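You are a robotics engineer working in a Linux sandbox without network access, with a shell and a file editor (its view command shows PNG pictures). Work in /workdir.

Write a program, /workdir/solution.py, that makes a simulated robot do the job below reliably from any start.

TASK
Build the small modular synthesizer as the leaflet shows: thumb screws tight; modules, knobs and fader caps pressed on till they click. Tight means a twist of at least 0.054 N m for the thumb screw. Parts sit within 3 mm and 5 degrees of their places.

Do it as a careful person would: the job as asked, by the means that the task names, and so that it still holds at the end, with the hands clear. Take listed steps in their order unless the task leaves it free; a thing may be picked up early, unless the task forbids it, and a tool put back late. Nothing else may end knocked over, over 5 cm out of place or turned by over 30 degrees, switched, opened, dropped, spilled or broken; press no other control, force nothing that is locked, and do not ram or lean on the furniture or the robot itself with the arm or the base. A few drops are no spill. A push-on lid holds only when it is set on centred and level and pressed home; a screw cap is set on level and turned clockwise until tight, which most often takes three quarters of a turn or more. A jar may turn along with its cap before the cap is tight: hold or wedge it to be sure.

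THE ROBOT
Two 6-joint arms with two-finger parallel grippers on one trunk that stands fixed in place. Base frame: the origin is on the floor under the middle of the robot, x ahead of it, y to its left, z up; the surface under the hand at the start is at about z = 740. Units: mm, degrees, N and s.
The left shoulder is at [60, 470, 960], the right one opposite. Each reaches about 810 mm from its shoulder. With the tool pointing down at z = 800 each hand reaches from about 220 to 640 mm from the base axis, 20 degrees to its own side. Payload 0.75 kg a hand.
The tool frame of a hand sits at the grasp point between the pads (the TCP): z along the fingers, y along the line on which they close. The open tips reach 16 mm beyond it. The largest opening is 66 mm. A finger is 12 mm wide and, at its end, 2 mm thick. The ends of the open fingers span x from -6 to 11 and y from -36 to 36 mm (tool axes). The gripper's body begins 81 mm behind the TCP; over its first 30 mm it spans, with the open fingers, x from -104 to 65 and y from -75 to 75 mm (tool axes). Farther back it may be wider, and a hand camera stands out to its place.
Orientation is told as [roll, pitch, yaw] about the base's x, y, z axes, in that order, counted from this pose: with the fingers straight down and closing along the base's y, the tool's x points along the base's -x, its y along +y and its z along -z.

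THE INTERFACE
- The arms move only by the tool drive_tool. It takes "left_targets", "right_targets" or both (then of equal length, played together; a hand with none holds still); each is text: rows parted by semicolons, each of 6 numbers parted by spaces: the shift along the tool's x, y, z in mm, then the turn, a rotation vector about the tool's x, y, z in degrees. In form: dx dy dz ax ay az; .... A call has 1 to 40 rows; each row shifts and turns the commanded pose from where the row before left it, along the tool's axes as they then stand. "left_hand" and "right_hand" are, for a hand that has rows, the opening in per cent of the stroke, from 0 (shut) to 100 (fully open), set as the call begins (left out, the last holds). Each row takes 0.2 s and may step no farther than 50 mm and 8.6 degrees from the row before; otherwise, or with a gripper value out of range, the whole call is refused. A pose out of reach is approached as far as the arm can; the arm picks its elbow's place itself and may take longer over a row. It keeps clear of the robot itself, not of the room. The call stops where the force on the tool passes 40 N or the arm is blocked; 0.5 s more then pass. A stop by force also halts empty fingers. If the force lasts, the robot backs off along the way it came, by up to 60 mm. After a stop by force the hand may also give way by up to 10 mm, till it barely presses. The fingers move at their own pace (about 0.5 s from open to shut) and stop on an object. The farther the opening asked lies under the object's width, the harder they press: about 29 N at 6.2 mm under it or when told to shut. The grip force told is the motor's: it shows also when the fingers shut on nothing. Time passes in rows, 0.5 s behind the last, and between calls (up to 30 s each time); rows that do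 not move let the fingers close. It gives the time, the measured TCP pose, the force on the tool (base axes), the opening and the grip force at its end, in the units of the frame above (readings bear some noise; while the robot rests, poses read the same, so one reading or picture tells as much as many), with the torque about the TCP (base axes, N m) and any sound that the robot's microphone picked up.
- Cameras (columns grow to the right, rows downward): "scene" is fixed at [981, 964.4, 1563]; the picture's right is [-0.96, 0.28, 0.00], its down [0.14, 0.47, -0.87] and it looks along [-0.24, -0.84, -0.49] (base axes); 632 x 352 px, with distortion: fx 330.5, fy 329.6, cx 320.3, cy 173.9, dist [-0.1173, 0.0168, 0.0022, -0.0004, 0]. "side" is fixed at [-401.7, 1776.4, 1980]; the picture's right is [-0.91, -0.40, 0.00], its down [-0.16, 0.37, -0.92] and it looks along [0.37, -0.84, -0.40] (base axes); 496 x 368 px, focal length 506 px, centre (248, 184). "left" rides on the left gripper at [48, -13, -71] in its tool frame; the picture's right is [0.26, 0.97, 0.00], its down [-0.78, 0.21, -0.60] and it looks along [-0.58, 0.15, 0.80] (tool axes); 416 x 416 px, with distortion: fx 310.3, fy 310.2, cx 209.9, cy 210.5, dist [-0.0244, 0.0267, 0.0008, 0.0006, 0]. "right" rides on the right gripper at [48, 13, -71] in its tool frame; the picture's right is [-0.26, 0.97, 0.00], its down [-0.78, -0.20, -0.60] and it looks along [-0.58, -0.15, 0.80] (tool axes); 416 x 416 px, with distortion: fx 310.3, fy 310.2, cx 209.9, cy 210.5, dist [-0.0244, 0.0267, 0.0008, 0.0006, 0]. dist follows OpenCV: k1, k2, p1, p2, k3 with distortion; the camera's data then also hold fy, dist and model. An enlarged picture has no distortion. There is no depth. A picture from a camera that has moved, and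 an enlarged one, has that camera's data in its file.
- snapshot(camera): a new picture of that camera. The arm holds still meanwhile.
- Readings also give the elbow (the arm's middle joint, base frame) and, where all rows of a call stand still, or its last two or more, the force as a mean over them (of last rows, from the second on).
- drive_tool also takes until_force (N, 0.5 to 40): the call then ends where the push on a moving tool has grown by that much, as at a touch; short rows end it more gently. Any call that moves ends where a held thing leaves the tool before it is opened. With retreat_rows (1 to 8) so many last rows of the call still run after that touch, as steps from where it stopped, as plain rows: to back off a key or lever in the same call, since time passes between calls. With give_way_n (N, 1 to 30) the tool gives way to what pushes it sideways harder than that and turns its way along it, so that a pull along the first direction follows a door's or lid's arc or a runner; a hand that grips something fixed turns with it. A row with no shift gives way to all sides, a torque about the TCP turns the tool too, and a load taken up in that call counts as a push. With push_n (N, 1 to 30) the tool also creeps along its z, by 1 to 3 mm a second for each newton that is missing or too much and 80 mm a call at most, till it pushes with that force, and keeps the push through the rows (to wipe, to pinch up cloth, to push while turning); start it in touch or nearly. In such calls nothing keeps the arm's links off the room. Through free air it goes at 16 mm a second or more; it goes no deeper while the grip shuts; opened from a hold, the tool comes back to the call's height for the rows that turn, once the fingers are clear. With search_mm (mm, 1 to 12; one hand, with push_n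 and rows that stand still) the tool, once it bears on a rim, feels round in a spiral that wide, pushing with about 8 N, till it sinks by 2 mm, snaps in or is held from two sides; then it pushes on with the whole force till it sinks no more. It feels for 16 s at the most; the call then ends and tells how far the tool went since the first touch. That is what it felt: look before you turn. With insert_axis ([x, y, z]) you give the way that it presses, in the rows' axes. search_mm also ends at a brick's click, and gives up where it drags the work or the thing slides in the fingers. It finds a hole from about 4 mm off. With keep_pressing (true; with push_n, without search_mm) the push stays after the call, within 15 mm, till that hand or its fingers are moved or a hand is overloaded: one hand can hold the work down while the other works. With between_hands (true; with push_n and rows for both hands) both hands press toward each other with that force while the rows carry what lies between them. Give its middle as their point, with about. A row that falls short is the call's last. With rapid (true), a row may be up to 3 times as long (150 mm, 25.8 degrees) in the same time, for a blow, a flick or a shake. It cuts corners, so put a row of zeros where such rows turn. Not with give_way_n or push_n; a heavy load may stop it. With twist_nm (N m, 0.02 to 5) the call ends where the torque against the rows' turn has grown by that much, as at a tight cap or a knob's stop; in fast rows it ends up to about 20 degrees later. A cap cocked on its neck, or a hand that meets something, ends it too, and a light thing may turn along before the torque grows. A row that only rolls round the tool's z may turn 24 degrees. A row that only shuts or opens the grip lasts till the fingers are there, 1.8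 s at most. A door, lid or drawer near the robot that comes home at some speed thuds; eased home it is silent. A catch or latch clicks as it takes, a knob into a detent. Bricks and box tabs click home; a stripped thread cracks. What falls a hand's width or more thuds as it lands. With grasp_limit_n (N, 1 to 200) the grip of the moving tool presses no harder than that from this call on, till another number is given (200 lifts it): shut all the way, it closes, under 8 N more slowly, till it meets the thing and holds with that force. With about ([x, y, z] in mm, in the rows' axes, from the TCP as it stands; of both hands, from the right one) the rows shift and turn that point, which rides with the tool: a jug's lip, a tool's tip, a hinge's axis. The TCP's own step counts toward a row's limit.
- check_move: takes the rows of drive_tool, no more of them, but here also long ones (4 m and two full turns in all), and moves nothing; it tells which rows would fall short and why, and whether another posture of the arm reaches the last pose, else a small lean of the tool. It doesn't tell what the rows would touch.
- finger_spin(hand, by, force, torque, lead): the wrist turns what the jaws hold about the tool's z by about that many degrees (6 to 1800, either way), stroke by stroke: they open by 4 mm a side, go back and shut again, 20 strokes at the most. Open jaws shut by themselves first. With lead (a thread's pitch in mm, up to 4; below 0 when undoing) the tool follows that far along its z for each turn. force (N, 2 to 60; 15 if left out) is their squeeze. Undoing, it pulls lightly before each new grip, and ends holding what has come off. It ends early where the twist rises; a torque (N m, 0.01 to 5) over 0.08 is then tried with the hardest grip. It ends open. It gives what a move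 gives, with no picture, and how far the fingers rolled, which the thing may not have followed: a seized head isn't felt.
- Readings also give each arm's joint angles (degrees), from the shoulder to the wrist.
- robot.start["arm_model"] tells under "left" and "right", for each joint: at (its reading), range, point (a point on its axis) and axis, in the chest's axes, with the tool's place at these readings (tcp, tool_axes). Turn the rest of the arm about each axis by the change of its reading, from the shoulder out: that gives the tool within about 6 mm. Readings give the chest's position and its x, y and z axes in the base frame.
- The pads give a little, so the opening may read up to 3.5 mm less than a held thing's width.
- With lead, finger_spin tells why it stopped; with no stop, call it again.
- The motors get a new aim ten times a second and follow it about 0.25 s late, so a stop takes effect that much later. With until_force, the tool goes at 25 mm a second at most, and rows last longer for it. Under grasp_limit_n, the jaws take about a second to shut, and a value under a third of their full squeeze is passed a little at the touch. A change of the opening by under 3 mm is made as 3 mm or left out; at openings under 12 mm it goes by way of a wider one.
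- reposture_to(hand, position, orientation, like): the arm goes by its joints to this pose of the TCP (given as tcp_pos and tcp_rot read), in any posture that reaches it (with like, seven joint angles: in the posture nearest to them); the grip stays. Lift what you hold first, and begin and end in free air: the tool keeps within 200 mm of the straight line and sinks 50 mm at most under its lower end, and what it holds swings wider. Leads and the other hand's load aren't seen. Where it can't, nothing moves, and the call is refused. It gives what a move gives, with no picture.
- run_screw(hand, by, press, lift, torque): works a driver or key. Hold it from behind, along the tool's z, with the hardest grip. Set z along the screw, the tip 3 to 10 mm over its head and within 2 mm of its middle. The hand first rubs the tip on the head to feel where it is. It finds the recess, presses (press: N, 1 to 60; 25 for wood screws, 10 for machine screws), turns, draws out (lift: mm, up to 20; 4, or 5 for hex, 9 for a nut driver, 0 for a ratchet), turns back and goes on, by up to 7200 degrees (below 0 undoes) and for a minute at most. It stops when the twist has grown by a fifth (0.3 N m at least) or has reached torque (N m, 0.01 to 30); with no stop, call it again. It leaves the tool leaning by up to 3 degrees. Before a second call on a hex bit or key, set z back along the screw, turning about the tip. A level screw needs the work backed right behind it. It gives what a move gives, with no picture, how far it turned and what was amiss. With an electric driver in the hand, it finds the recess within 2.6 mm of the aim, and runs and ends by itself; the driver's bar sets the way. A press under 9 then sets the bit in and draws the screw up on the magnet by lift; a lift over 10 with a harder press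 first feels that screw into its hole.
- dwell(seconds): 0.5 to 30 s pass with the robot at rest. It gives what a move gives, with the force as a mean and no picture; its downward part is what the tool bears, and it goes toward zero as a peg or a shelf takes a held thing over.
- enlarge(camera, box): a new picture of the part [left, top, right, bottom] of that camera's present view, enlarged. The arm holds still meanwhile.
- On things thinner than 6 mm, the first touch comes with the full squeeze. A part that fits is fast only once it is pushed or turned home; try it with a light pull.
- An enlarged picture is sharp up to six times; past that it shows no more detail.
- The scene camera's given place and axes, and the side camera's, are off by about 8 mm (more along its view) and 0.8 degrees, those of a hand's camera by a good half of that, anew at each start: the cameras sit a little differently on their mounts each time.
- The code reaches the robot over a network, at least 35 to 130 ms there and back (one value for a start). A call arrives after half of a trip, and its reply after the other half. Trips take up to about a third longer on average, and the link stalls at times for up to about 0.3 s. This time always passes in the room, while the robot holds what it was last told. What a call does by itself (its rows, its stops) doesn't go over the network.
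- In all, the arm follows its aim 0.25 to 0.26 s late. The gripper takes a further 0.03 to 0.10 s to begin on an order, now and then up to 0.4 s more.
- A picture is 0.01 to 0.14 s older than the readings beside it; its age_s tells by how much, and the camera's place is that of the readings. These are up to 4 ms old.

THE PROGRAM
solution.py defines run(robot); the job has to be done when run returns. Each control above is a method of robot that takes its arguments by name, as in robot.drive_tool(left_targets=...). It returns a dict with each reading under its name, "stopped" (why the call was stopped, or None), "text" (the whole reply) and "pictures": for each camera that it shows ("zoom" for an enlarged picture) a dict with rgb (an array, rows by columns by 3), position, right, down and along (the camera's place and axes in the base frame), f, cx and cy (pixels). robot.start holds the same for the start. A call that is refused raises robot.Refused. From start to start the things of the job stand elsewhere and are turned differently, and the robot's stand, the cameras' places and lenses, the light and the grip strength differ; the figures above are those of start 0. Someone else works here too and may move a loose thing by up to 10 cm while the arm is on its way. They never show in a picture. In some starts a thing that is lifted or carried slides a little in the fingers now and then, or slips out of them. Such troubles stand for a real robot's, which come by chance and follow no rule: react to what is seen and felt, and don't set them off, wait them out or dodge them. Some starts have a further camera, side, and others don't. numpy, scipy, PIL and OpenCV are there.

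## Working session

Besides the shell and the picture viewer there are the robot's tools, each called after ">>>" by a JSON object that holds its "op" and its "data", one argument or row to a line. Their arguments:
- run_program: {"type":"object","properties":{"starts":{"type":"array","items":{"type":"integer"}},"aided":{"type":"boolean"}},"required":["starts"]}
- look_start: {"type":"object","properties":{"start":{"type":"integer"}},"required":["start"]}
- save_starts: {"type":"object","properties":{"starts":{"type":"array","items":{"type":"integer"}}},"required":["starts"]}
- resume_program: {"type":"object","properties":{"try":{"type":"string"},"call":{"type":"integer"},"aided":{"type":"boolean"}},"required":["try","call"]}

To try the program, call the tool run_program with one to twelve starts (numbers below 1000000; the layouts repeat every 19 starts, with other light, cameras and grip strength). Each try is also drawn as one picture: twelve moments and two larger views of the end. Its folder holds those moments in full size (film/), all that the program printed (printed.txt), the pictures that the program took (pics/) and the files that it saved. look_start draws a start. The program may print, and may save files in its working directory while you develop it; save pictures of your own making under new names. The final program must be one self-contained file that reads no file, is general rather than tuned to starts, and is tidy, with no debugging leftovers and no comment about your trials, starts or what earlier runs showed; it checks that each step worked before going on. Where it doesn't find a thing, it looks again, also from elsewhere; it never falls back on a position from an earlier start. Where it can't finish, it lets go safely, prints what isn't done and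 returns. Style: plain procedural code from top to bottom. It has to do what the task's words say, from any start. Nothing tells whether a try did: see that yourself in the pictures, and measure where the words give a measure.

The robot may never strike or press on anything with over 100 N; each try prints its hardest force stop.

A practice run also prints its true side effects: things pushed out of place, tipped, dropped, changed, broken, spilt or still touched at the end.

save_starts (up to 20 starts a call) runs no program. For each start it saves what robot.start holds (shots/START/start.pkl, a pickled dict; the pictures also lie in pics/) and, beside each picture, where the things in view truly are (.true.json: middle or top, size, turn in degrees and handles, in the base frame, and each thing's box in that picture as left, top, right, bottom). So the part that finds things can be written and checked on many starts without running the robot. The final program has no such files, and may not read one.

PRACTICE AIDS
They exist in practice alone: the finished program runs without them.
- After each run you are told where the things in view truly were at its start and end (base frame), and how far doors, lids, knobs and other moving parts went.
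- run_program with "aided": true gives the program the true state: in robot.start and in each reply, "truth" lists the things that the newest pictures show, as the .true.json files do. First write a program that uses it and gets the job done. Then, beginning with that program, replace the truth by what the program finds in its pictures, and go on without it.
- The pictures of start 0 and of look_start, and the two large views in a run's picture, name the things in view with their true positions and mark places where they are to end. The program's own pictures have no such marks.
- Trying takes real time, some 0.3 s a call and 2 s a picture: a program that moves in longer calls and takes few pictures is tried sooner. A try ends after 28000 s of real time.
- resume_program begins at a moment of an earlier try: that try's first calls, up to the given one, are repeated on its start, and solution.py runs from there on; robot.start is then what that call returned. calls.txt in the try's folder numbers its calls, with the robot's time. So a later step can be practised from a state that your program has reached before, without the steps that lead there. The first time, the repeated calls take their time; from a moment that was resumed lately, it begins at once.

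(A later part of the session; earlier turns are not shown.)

>>> {"op": "run_program", "data": {
  "starts": [1,2,3,4,5,6,7,8,9],
  "aided": true
}}

```text
start 1: the program ran to its end; ended at 5 s after 6 calls; force stops 0; side effects: none; picture: runs/004_start1/film.png
truly, at the start (base frame, mm): small synthesizer case middle [474.0, 35.0, 762.0], turned -78.0 degrees; walnut cheek middle [538.0, -255.0, 772.0], turned 0.0 degrees; walnut cheek middle [694.0, -315.0, 763.0], turned -9.0 degrees; oscillator module middle [429.0, 310.0, 773.0], turned 0.0 degrees; filter module middle [562.0, 310.0, 773.0], turned 0.0 degrees; envelope module middle [626.0, 310.0, 773.0], turned 0.0 degrees; mixer module middle [360.0, 310.0, 773.0], turned 0.0 degrees; output module middle [498.0, 310.0, 773.0], turned 0.0 degrees; thumb screw middle [511.0, -299.0, 756.0], turned 99.0 degrees; thumb screw middle [475.0, -219.0, 763.0], turned -90.0 degrees; thumb screw middle [475.0, -255.0, 763.0], turned -90.0 degrees; thumb screw middle [475.0, -291.0, 763.0], turned -90.0 degrees; thumb screw middle [509.0, -200.0, 756.0], turned -77.0 degrees; red topped knob middle [365.0, -230.0, 757.0], turned -90.0 degrees; red topped knob middle [443.0, -271.0, 757.0], turned -56.0 degrees; blue topped knob middle [589.0, -368.0, 748.0], turned 15.0 degrees
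truly, at the end (base frame, mm): small synthesizer case middle [474.0, 35.0, 762.0], turned -78.0 degrees; walnut cheek middle [538.0, -255.0, 772.0], turned 0.0 degrees; walnut cheek middle [694.0, -315.0, 763.0], turned -9.0 degrees; oscillator module middle [429.0, 310.0, 773.0], turned 0.0 degrees; filter module middle [562.0, 310.0, 773.0], turned 0.0 degrees; envelope module middle [626.0, 310.0, 773.0], turned 0.0 degrees; mixer module middle [360.0, 310.0, 773.0], turned 0.0 degrees; output module middle [498.0, 310.0, 773.0], turned 0.0 degrees; thumb screw middle [511.0, -299.0, 756.0], turned 99.0 degrees; thumb screw middle [475.0, -219.0, 763.0], turned -90.0 degrees; thumb screw middle [475.0, -255.0, 763.0], turned -90.0 degrees; thumb screw middle [475.0, -291.0, 763.0], turned -90.0 degrees; thumb screw middle [509.0, -200.0, 756.0], turned -77.0 degrees; red topped knob middle [365.0, -230.0, 757.0], turned -90.0 degrees; red topped knob middle [443.0, -271.0, 757.0], turned -56.0 degrees; blue topped knob middle [589.0, -368.0, 748.0], turned 15.0 degrees
t=1.7 right cmd [ 380. -300. 1090.] err [-1.6 -1.   1.3] rot [ 0.4 -0.  -0.2] F [-11.4, -5.6, -5.8] M [0.11, -0.21, -0.03] w 66.1 0.0 stop None []
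t=3.3 left cmd [ 330.  120. 1060.] err [0.8 1.2 1.6] rot [-0.3 -0.1  0.4] F [-7.4, 8.6, -5.1] M [-0.16, -0.28, 0.02] w 66.1 0.1 stop None []
t=4.9 left cmd [ 400.  300. 1090.] err [ 1.4  1.3 -5.1] rot [-0.6  0.4  0.4] F [-7.2, 3.5, -6.3] M [-0.19, -0.19, 0.03] w 66.1 0.0 stop None []
6.341109037399292 1798712789.4244945

start 2: the program ran to its end; ended at 5 s after 6 calls; force stops 0; side effects: none; picture: runs/004_start2/film.png
truly, at the start (base frame, mm): small synthesizer case middle [520.0, 35.0, 762.0], turned -74.0 degrees; walnut cheek middle [538.0, -255.0, 772.0], turned 0.0 degrees; walnut cheek middle [680.0, -264.0, 768.0], turned 104.0 degrees; oscillator module middle [429.0, 328.0, 773.0], turned 1.0 degrees; filter module middle [562.0, 331.0, 773.0], turned 1.0 degrees; envelope module middle [625.0, 332.0, 773.0], turned 1.0 degrees; mixer module middle [360.0, 326.0, 773.0], turned 1.0 degrees; output module middle [498.0, 329.0, 773.0], turned 1.0 degrees; thumb screw middle [505.0, -213.0, 755.0], turned -9.0 degrees; thumb screw middle [475.0, -219.0, 763.0], turned -90.0 degrees; thumb screw middle [504.0, -249.0, 755.0], turned 54.0 degrees; thumb screw middle [475.0, -291.0, 763.0], turned -90.0 degrees; thumb screw middle [503.0, -337.0, 755.0], turned 42.0 degrees; red topped knob middle [430.0, -284.0, 757.0], turned 42.0 degrees; blue topped knob middle [571.0, -256.0, 757.0], turned -166.0 degrees; blue topped knob middle [441.0, -194.0, 757.0], turned -36.0 degrees
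truly, at the end (base frame, mm): small synthesizer case middle [520.0, 35.0, 762.0], turned -74.0 degrees; walnut cheek middle [538.0, -255.0, 772.0], turned 0.0 degrees; walnut cheek middle [680.0, -264.0, 768.0], turned 104.0 degrees; oscillator module middle [429.0, 328.0, 773.0], turned 1.0 degrees; filter module middle [562.0, 331.0, 773.0], turned 1.0 degrees; envelope module middle [625.0, 332.0, 773.0], turned 1.0 degrees; mixer module middle [360.0, 326.0, 773.0], turned 1.0 degrees; output module middle [498.0, 329.0, 773.0], turned 1.0 degrees; thumb screw middle [505.0, -213.0, 755.0], turned -9.0 degrees; thumb screw middle [475.0, -219.0, 763.0], turned -90.0 degrees; thumb screw middle [504.0, -249.0, 755.0], turned 54.0 degrees; thumb screw middle [475.0, -291.0, 763.0], turned -90.0 degrees; thumb screw middle [503.0, -337.0, 755.0], turned 42.0 degrees; red topped knob middle [356.0, -322.0, 757.0], turned 177.0 degrees; red topped knob middle [430.0, -284.0, 757.0], turned 42.0 degrees; blue topped knob middle [571.0, -256.0, 757.0], turned -166.0 degrees
t=1.5 right cmd [ 380. -300. 1090.] err [-0.2 -2.  -0.1] rot [-0.  -0.5 -0.1] F [-10.3, -5.1, -6.6] M [0.03, -0.22, -0.04] w 66.0 0.0 stop None []
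t=3.2 left cmd [ 330.  120. 1060.] err [-1.4  0.4  1.2] rot [-0.4 -0.3  0.1] F [-7.0, 9.5, -6.7] M [-0.26, -0.14, 0.02] w 66.0 0.0 stop None []
t=5.0 left cmd [ 400.  300. 1090.] err [-2.1 -0.5  0.3] rot [-0.6  0.  -0. ] F [-9.9, 4.4, -4.4] M [-0.02, -0.22, 0.01] w 66.0 0.1 stop None []
6.543620824813843 1798712821.328592

start 3: the program ran to its end; ended at 5 s after 6 calls; force stops 0; side effects: none; picture: runs/004_start3/film.png
truly, at the start (base frame, mm): small synthesizer case middle [426.0, -7.0, 762.0], turned -100.0 degrees; walnut cheek middle [488.0, -305.0, 772.0], turned 0.0 degrees; walnut cheek middle [631.0, -373.0, 763.0], turned -26.0 degrees; oscillator module middle [377.0, 292.0, 773.0], turned 7.0 degrees; filter module middle [509.0, 308.0, 773.0], turned 7.0 degrees; envelope module middle [629.0, 380.0, 761.0], turned -11.0 degrees; mixer module middle [309.0, 283.0, 773.0], turned 7.0 degrees; output module middle [446.0, 300.0, 773.0], turned 7.0 degrees; thumb screw middle [457.0, -239.0, 756.0], turned 158.0 degrees; thumb screw middle [425.0, -269.0, 763.0], turned -90.0 degrees; thumb screw middle [452.0, -315.0, 756.0], turned 55.0 degrees; thumb screw middle [457.0, -366.0, 756.0], turned 74.0 degrees; thumb screw middle [403.0, -328.0, 756.0], turned 87.0 degrees; red topped knob middle [565.0, -418.0, 748.0], turned 101.0 degrees; red topped knob middle [370.0, -330.0, 757.0], turned -90.0 degrees; blue topped knob middle [315.0, -380.0, 757.0], turned -90.0 degrees
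truly, at the end (base frame, mm): small synthesizer case middle [426.0, -7.0, 762.0], turned -100.0 degrees; walnut cheek middle [488.0, -305.0, 772.0], turned 0.0 degrees; walnut cheek middle [631.0, -373.0, 763.0], turned -26.0 degrees; oscillator module middle [377.0, 292.0, 773.0], turned 7.0 degrees; filter module middle [509.0, 308.0, 773.0], turned 7.0 degrees; envelope module middle [629.0, 380.0, 761.0], turned -11.0 degrees; mixer module middle [309.0, 283.0, 773.0], turned 7.0 degrees; output module middle [446.0, 300.0, 773.0], turned 7.0 degrees; thumb screw middle [457.0, -239.0, 756.0], turned 158.0 degrees; thumb screw middle [425.0, -269.0, 763.0], turned -90.0 degrees; thumb screw middle [452.0, -315.0, 756.0], turned 55.0 degrees; thumb screw middle [457.0, -366.0, 756.0], turned 74.0 degrees; thumb screw middle [403.0, -328.0, 756.0], turned 87.0 degrees; red topped knob middle [565.0, -418.0, 748.0], turned 101.0 degrees; red topped knob middle [370.0, -330.0, 757.0], turned -90.0 degrees; blue topped knob middle [315.0, -380.0, 757.0], turned -90.0 degrees
t=1.4 right cmd [ 380. -300. 1090.] err [-0.4  0.  -0.6] rot [ 0.2 -0.4  0.1] F [-8.8, -4.1, -6.4] M [-0.02, -0.17, -0.07] w 66.1 0.1 stop None []
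t=3.0 left cmd [ 330.  120. 1060.] err [-0.2 -0.7 -9.4] rot [1.1 0.8 0.2] F [0.8, -0.9, -4.8] M [-0.05, -0.21, 0.04] w 66.1 0.1 stop None []
t=4.7 left cmd [ 400.  300. 1090.] err [-0.6  3.2 -0.5] rot [-0.6  0.2  0.6] F [-11.3, 4.6, -6.1] M [-0.09, -0.13, 0.05] w 66.1 0.0 stop None []
5.520538568496704 1798712788.8639264

start 4: the program ran to its end; ended at 5 s after 6 calls; force stops 0; side effects: none; picture: runs/004_start4/film.png
truly, at the start (base frame, mm): small synthesizer case middle [446.0, -76.0, 762.0], turned -93.0 degrees; walnut cheek middle [438.0, -355.0, 772.0], turned 0.0 degrees; walnut cheek middle [568.0, -396.0, 763.0], turned -149.0 degrees; oscillator module middle [334.0, 240.0, 773.0], turned 8.0 degrees; filter module middle [466.0, 258.0, 773.0], turned 8.0 degrees; envelope module middle [530.0, 267.0, 773.0], turned 8.0 degrees; mixer module middle [266.0, 230.0, 773.0], turned 8.0 degrees; output module middle [403.0, 249.0, 773.0], turned 8.0 degrees; thumb screw middle [375.0, -283.0, 763.0], turned -90.0 degrees; thumb screw middle [375.0, -319.0, 763.0], turned -90.0 degrees; thumb screw middle [375.0, -355.0, 763.0], turned -90.0 degrees; thumb screw middle [375.0, -391.0, 763.0], turned -90.0 degrees; thumb screw middle [375.0, -427.0, 763.0], turned -90.0 degrees; red topped knob middle [330.0, -384.0, 757.0], turned 152.0 degrees; blue topped knob middle [320.0, -280.0, 757.0], turned -90.0 degrees; yellow topped knob middle [320.0, -430.0, 757.0], turned -90.0 degrees
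truly, at the end (base frame, mm): small synthesizer case middle [446.0, -76.0, 762.0], turned -93.0 degrees; walnut cheek middle [438.0, -355.0, 772.0], turned 0.0 degrees; walnut cheek middle [568.0, -396.0, 763.0], turned -149.0 degrees; oscillator module middle [334.0, 240.0, 773.0], turned 8.0 degrees; filter module middle [466.0, 258.0, 773.0], turned 8.0 degrees; envelope module middle [530.0, 267.0, 773.0], turned 8.0 degrees; mixer module middle [266.0, 230.0, 773.0], turned 8.0 degrees; output module middle [403.0, 249.0, 773.0], turned 8.0 degrees; thumb screw middle [375.0, -283.0, 763.0], turned -90.0 degrees; thumb screw middle [375.0, -319.0, 763.0], turned -90.0 degrees; thumb screw middle [375.0, -355.0, 763.0], turned -90.0 degrees; thumb screw middle [375.0, -391.0, 763.0], turned -90.0 degrees; thumb screw middle [375.0, -427.0, 763.0], turned -90.0 degrees; red topped knob middle [247.0, -468.0, 748.0], turned 43.0 degrees; red topped knob middle [330.0, -384.0, 757.0], turned 152.0 degrees; blue topped knob middle [265.0, -430.0, 757.0], turned -90.0 degrees
t=1.4 right cmd [ 380. -300. 1090.] err [-0.2  0.1 -0.4] rot [-0.3 -0.4 -0. ] F [-10.8, -3.2, -5.5] M [-0.02, -0.16, -0.07] w 65.9 0.1 stop None []
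t=3.1 left cmd [ 330.  120. 1060.] err [ 2.1 -2.2 -6. ] rot [0.1 0.2 0.2] F [10.0, -12.5, 3.8] M [-0.09, -0.12, 0.01] w 65.9 0.0 stop None []
t=4.8 left cmd [ 400.  300. 1090.] err [-2.1  2.1 -0.8] rot [-0.9  0.   0.2] F [-10.7, 4.7, -5.9] M [-0.16, -0.16, 0.0] w 65.9 0.0 stop None []
5.780905246734619 1798712788.5080407

start 5: the program ran to its end; ended at 5 s after 6 calls; force stops 0; side effects: none; picture: runs/004_start5/film.png
truly, at the start (base frame, mm): small synthesizer case middle [451.0, 83.0, 762.0], turned -80.0 degrees; walnut cheek middle [488.0, -205.0, 772.0], turned 0.0 degrees; walnut cheek middle [630.0, -243.0, 763.0], turned -20.0 degrees; oscillator module middle [385.0, 350.0, 773.0], turned 1.0 degrees; filter module middle [518.0, 353.0, 773.0], turned 1.0 degrees; envelope module middle [642.0, 443.0, 759.0], turned 179.0 degrees; mixer module middle [316.0, 348.0, 773.0], turned 1.0 degrees; output module middle [454.0, 351.0, 773.0], turned 1.0 degrees; thumb screw middle [425.0, -133.0, 763.0], turned -90.0 degrees; thumb screw middle [425.0, -169.0, 763.0], turned -90.0 degrees; thumb screw middle [425.0, -205.0, 763.0], turned -90.0 degrees; thumb screw middle [425.0, -241.0, 763.0], turned -90.0 degrees; thumb screw middle [425.0, -277.0, 763.0], turned -90.0 degrees; red topped knob middle [315.0, -180.0, 757.0], turned -90.0 degrees; red topped knob middle [370.0, -230.0, 757.0], turned -90.0 degrees; blue topped knob middle [548.0, -318.0, 748.0], turned -4.0 degrees
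truly, at the end (base frame, mm): small synthesizer case middle [451.0, 83.0, 762.0], turned -80.0 degrees; walnut cheek middle [488.0, -205.0, 772.0], turned 0.0 degrees; walnut cheek middle [630.0, -243.0, 763.0], turned -20.0 degrees; oscillator module middle [385.0, 350.0, 773.0], turned 1.0 degrees; filter module middle [518.0, 353.0, 773.0], turned 1.0 degrees; envelope module middle [642.0, 443.0, 759.0], turned 179.0 degrees; mixer module middle [316.0, 348.0, 773.0], turned 1.0 degrees; output module middle [454.0, 351.0, 773.0], turned 1.0 degrees; thumb screw middle [425.0, -169.0, 763.0], turned -90.0 degrees; thumb screw middle [425.0, -205.0, 763.0], turned -90.0 degrees; thumb screw middle [425.0, -241.0, 763.0], turned -90.0 degrees; thumb screw middle [425.0, -277.0, 763.0], turned -90.0 degrees; red topped knob middle [315.0, -180.0, 757.0], turned -90.0 degrees; red topped knob middle [370.0, -230.0, 757.0], turned -90.0 degrees; blue topped knob middle [548.0, -318.0, 748.0], turned -4.0 degrees; blue topped knob middle [370.0, -130.0, 757.0], turned -90.0 degrees
t=1.4 right cmd [ 380. -300. 1090.] err [-0.7 -1.9 -0.9] rot [ 0.6  0.2 -0.5] F [-11.3, -5.7, -6.5] M [0.18, -0.12, -0.04] w 66.0 0.1 stop None []
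t=3.0 left cmd [ 330.  120. 1060.] err [-1.3  0.2  1. ] rot [-0.6 -0.3  0.3] F [-6.8, 8.8, -5.1] M [-0.26, -0.14, 0.02] w 66.0 0.0 stop None []
t=4.6 left cmd [ 400.  300. 1090.] err [-3.8  0.4 -3. ] rot [-0.8  0.2  0.5] F [-10.9, 4.6, -6.5] M [-0.1, -0.22, 0.03] w 66.0 0.0 stop None []
6.347570419311523 1798712818.8990479

start 6: the program ran to its end; ended at 5 s after 6 calls; force stops 0; side effects: none; picture: runs/004_start6/film.png
truly, at the start (base frame, mm): small synthesizer case middle [443.0, 78.0, 762.0], turned -84.0 degrees; walnut cheek middle [438.0, -205.0, 772.0], turned 0.0 degrees; walnut cheek middle [575.0, -242.0, 768.0], turned 131.0 degrees; oscillator module middle [329.0, 360.0, 773.0], turned 0.0 degrees; filter module middle [462.0, 360.0, 773.0], turned 0.0 degrees; envelope module middle [616.0, 388.0, 759.0], turned 16.0 degrees; mixer module middle [260.0, 360.0, 773.0], turned 0.0 degrees; output module middle [398.0, 360.0, 773.0], turned 0.0 degrees; thumb screw middle [375.0, -133.0, 763.0], turned -90.0 degrees; thumb screw middle [375.0, -169.0, 763.0], turned -90.0 degrees; thumb screw middle [375.0, -205.0, 763.0], turned -90.0 degrees; thumb screw middle [406.0, -171.0, 756.0], turned -7.0 degrees; thumb screw middle [401.0, -285.0, 756.0], turned 123.0 degrees; red topped knob middle [284.0, -319.0, 748.0], turned 26.0 degrees; red topped knob middle [320.0, -230.0, 757.0], turned -90.0 degrees; blue topped knob middle [473.0, -235.0, 757.0], turned -136.0 degrees
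truly, at the end (base frame, mm): small synthesizer case middle [443.0, 78.0, 762.0], turned -84.0 degrees; walnut cheek middle [438.0, -205.0, 772.0], turned 0.0 degrees; walnut cheek middle [575.0, -242.0, 768.0], turned 131.0 degrees; oscillator module middle [329.0, 360.0, 773.0], turned 0.0 degrees; filter module middle [462.0, 360.0, 773.0], turned 0.0 degrees; envelope module middle [616.0, 388.0, 759.0], turned 16.0 degrees; mixer module middle [260.0, 360.0, 773.0], turned 0.0 degrees; output module middle [398.0, 360.0, 773.0], turned 0.0 degrees; thumb screw middle [375.0, -205.0, 763.0], turned -90.0 degrees; thumb screw middle [406.0, -171.0, 756.0], turned -7.0 degrees; thumb screw middle [401.0, -285.0, 756.0], turned 123.0 degrees; red topped knob middle [284.0, -319.0, 748.0], turned 26.0 degrees; red topped knob middle [320.0, -230.0, 757.0], turned -90.0 degrees; blue topped knob middle [473.0, -235.0, 757.0], turned -136.0 degrees; blue topped knob middle [320.0, -130.0, 757.0], turned -90.0 degrees; yellow topped knob middle [320.0, -280.0, 757.0], turned -90.0 degrees
t=1.4 right cmd [ 380. -300. 1090.] err [-0.9  0.7  0.6] rot [ 0.2 -0.3 -0. ] F [-9.1, -4.9, -5.3] M [0.09, -0.14, -0.01] w 65.9 0.0 stop None []
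t=3.2 left cmd [ 330.  120. 1060.] err [-1.7  0.8  0.4] rot [-0.3 -0.4  0.1] F [-9.1, 10.5, -6.8] M [-0.13, -0.21, 0.06] w 65.9 0.0 stop None []
t=5.0 left cmd [ 400.  300. 1090.] err [-0.5  1.1 -0.8] rot [-0.6  0.2  0.1] F [-10.3, 5.2, -6.7] M [-0.14, -0.21, 0.01] w 65.9 0.0 stop None []
6.327084302902222 1798712789.7451422

start 7: the program ran to its end; ended at 5 s after 6 calls; force stops 0; side effects: none; picture: runs/004_start7/film.png
truly, at the start (base frame, mm): small synthesizer case middle [433.0, 38.0, 762.0], turned -81.0 degrees; walnut cheek middle [438.0, -255.0, 772.0], turned 0.0 degrees; walnut cheek middle [598.0, -295.0, 751.0], turned 0.0 degrees; oscillator module middle [337.0, 329.0, 773.0], turned 5.0 degrees; filter module middle [470.0, 340.0, 773.0], turned 5.0 degrees; envelope module middle [592.0, 367.0, 763.0], turned 155.0 degrees; mixer module middle [269.0, 324.0, 773.0], turned 5.0 degrees; output module middle [406.0, 335.0, 773.0], turned 5.0 degrees; thumb screw middle [405.0, -305.0, 755.0], turned -3.0 degrees; thumb screw middle [375.0, -219.0, 763.0], turned -90.0 degrees; thumb screw middle [375.0, -255.0, 763.0], turned -90.0 degrees; thumb screw middle [375.0, -291.0, 763.0], turned -90.0 degrees; thumb screw middle [348.0, -172.0, 755.0], turned 146.0 degrees; red topped knob middle [320.0, -280.0, 757.0], turned -90.0 degrees; blue topped knob middle [244.0, -374.0, 748.0], turned 176.0 degrees; blue topped knob middle [320.0, -180.0, 757.0], turned -90.0 degrees
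truly, at the end (base frame, mm): small synthesizer case middle [433.0, 38.0, 762.0], turned -81.0 degrees; walnut cheek middle [438.0, -255.0, 772.0], turned 0.0 degrees; walnut cheek middle [598.0, -295.0, 751.0], turned 0.0 degrees; oscillator module middle [337.0, 329.0, 773.0], turned 5.0 degrees; filter module middle [470.0, 340.0, 773.0], turned 5.0 degrees; envelope module middle [592.0, 367.0, 763.0], turned 155.0 degrees; mixer module middle [269.0, 324.0, 773.0], turned 5.0 degrees; output module middle [406.0, 335.0, 773.0], turned 5.0 degrees; thumb screw middle [405.0, -305.0, 755.0], turned -3.0 degrees; thumb screw middle [375.0, -255.0, 763.0], turned -90.0 degrees; thumb screw middle [375.0, -291.0, 763.0], turned -90.0 degrees; red topped knob middle [243.0, -230.0, 757.0], turned 54.0 degrees; red topped knob middle [320.0, -280.0, 757.0], turned -90.0 degrees; blue topped knob middle [244.0, -374.0, 748.0], turned 176.0 degrees; blue topped knob middle [320.0, -180.0, 757.0], turned -90.0 degrees; yellow topped knob middle [320.0, -330.0, 757.0], turned -90.0 degrees
t=1.4 right cmd [ 380. -300. 1090.] err [-2.6 -1.9 -0.5] rot [ 0.4  0.1 -0.6] F [-10.1, -4.9, -6.3] M [0.12, -0.11, 0.03] w 66.0 0.1 stop None []
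t=3.0 left cmd [ 330.  120. 1060.] err [-0.3  1.1  0.3] rot [-0.5 -0.2  0.4] F [-7.6, 10.2, -6.6] M [-0.09, -0.2, 0.02] w 66.0 0.0 stop None []
t=4.6 left cmd [ 400.  300. 1090.] err [ 1.9 -0.5 -3.1] rot [-0.5  0.3  0.5] F [-7.6, 2.7, -5.7] M [-0.12, -0.21, 0.02] w 66.0 0.0 stop None []
5.914959192276001 1798712819.352324

start 8: the program ran to its end; ended at 5 s after 6 calls; force stops 0; side effects: none; picture: runs/004_start8/film.png
truly, at the start (base frame, mm): small synthesizer case middle [433.0, 43.0, 762.0], turned -99.0 degrees; walnut cheek middle [438.0, -255.0, 772.0], turned 0.0 degrees; walnut cheek middle [545.0, -314.0, 769.0], turned 152.0 degrees; oscillator module middle [324.0, 329.0, 773.0], turned -7.0 degrees; filter module middle [456.0, 313.0, 773.0], turned -7.0 degrees; envelope module middle [599.0, 339.0, 759.0], turned 128.0 degrees; mixer module middle [255.0, 337.0, 773.0], turned -7.0 degrees; output module middle [392.0, 321.0, 773.0], turned -7.0 degrees; thumb screw middle [408.0, -180.0, 755.0], turned -151.0 degrees; thumb screw middle [403.0, -252.0, 755.0], turned -74.0 degrees; thumb screw middle [403.0, -289.0, 755.0], turned -105.0 degrees; thumb screw middle [350.0, -213.0, 755.0], turned -37.0 degrees; thumb screw middle [375.0, -327.0, 763.0], turned -90.0 degrees; red topped knob middle [417.0, -350.0, 757.0], turned -116.0 degrees; red topped knob middle [320.0, -280.0, 757.0], turned -90.0 degrees; blue topped knob middle [286.0, -180.0, 757.0], turned -138.0 degrees
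truly, at the end (base frame, mm): small synthesizer case middle [433.0, 43.0, 762.0], turned -99.0 degrees; walnut cheek middle [438.0, -255.0, 772.0], turned 0.0 degrees; walnut cheek middle [545.0, -314.0, 769.0], turned 152.0 degrees; oscillator module middle [324.0, 329.0, 773.0], turned -7.0 degrees; filter module middle [456.0, 313.0, 773.0], turned -7.0 degrees; envelope module middle [599.0, 339.0, 759.0], turned 128.0 degrees; mixer module middle [255.0, 337.0, 773.0], turned -7.0 degrees; output module middle [392.0, 321.0, 773.0], turned -7.0 degrees; thumb screw middle [408.0, -180.0, 755.0], turned -151.0 degrees; thumb screw middle [403.0, -252.0, 755.0], turned -74.0 degrees; thumb screw middle [403.0, -289.0, 755.0], turned -105.0 degrees; thumb screw middle [350.0, -213.0, 755.0], turned -37.0 degrees; thumb screw middle [375.0, -327.0, 763.0], turned -90.0 degrees; red topped knob middle [417.0, -350.0, 757.0], turned -116.0 degrees; red topped knob middle [320.0, -280.0, 757.0], turned -90.0 degrees; blue topped knob middle [286.0, -180.0, 757.0], turned -138.0 degrees
t=1.5 right cmd [ 380. -300. 1090.] err [-1.5 -0.4  0.3] rot [ 0.4 -0.2 -0.2] F [-11.7, -4.4, -5.7] M [0.14, -0.21, -0.04] w 66.0 0.0 stop None []
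t=3.5 left cmd [ 330.  120. 1060.] err [  1.2  -2.2 -10.1] rot [0.9 0.6 0.2] F [1.6, -2.2, -4.4] M [-0.12, -0.2, 0.05] w 66.0 0.1 stop None []
t=5.2 left cmd [ 400.  300. 1090.] err [-0.7  1.1 -1.3] rot [-0.8 -0.1  0.3] F [-10.8, 3.9, -5.6] M [-0.05, -0.2, 0.0] w 66.0 0.0 stop None []
6.333029508590698 1798712848.0517962

start 9: the program ran to its end; ended at 5 s after 6 calls; force stops 0; side effects: none; picture: runs/004_start9/film.png
truly, at the start (base frame, mm): small synthesizer case middle [492.0, 144.0, 762.0], turned -87.0 degrees; walnut cheek middle [488.0, -155.0, 772.0], turned 0.0 degrees; walnut cheek middle [621.0, -158.0, 763.0], turned 15.0 degrees; oscillator module middle [376.0, 406.0, 773.0], turned 3.0 degrees; filter module middle [508.0, 412.0, 773.0], turned 3.0 degrees; envelope module middle [596.0, 512.0, 759.0], turned -88.0 degrees; mixer module middle [307.0, 403.0, 773.0], turned 3.0 degrees; output module middle [444.0, 409.0, 773.0], turned 3.0 degrees; thumb screw middle [446.0, -76.0, 756.0], turned 155.0 degrees; thumb screw middle [455.0, -216.0, 756.0], turned -131.0 degrees; thumb screw middle [457.0, -116.0, 756.0], turned -141.0 degrees; thumb screw middle [425.0, -191.0, 763.0], turned -90.0 degrees; thumb screw middle [425.0, -227.0, 763.0], turned -90.0 degrees; red topped knob middle [302.0, -154.0, 757.0], turned 0.0 degrees; red topped knob middle [370.0, -180.0, 757.0], turned -90.0 degrees; blue topped knob middle [310.0, -264.0, 748.0], turned 106.0 degrees
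truly, at the end (base frame, mm): small synthesizer case middle [492.0, 144.0, 762.0], turned -87.0 degrees; walnut cheek middle [488.0, -155.0, 772.0], turned 0.0 degrees; walnut cheek middle [621.0, -158.0, 763.0], turned 15.0 degrees; oscillator module middle [376.0, 406.0, 773.0], turned 3.0 degrees; filter module middle [508.0, 412.0, 773.0], turned 3.0 degrees; envelope module middle [596.0, 512.0, 759.0], turned -88.0 degrees; mixer module middle [307.0, 403.0, 773.0], turned 3.0 degrees; output module middle [444.0, 409.0, 773.0], turned 3.0 degrees; thumb screw middle [455.0, -216.0, 756.0], turned -131.0 degrees; thumb screw middle [425.0, -191.0, 763.0], turned -90.0 degrees; thumb screw middle [425.0, -227.0, 763.0], turned -90.0 degrees; red topped knob middle [302.0, -154.0, 757.0], turned 0.0 degrees; blue topped knob middle [310.0, -264.0, 748.0], turned 106.0 degrees; yellow topped knob middle [370.0, -230.0, 757.0], turned -90.0 degrees; green fader cap middle [376.0, -268.0, 746.0], turned -152.0 degrees; module holder middle [442.0, 409.0, 757.0], turned 3.0 degrees
t=1.8 right cmd [ 380. -300. 1090.] err [-1.3 -0.1 -0.4] rot [ 0.6 -0.1 -0.2] F [-8.8, -4.1, -4.0] M [0.13, -0.12, -0.03] w 65.9 0.1 stop None []
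t=3.6 left cmd [ 330.  120. 1060.] err [0.  2.1 1.6] rot [ 0.2 -0.2  0.3] F [-3.5, 6.2, -2.4] M [0.07, -0.05, 0.02] w 65.9 0.1 stop None []
t=5.2 left cmd [ 400.  300. 1090.] err [-0.8 -0.3 -2.1] rot [-0.6 -0.5  0.2] F [-12.4, 5.7, -8.3] M [-0.39, -0.76, 0.09] w 65.9 0.1 stop None []
7.331009149551392 1798712822.1553724
```

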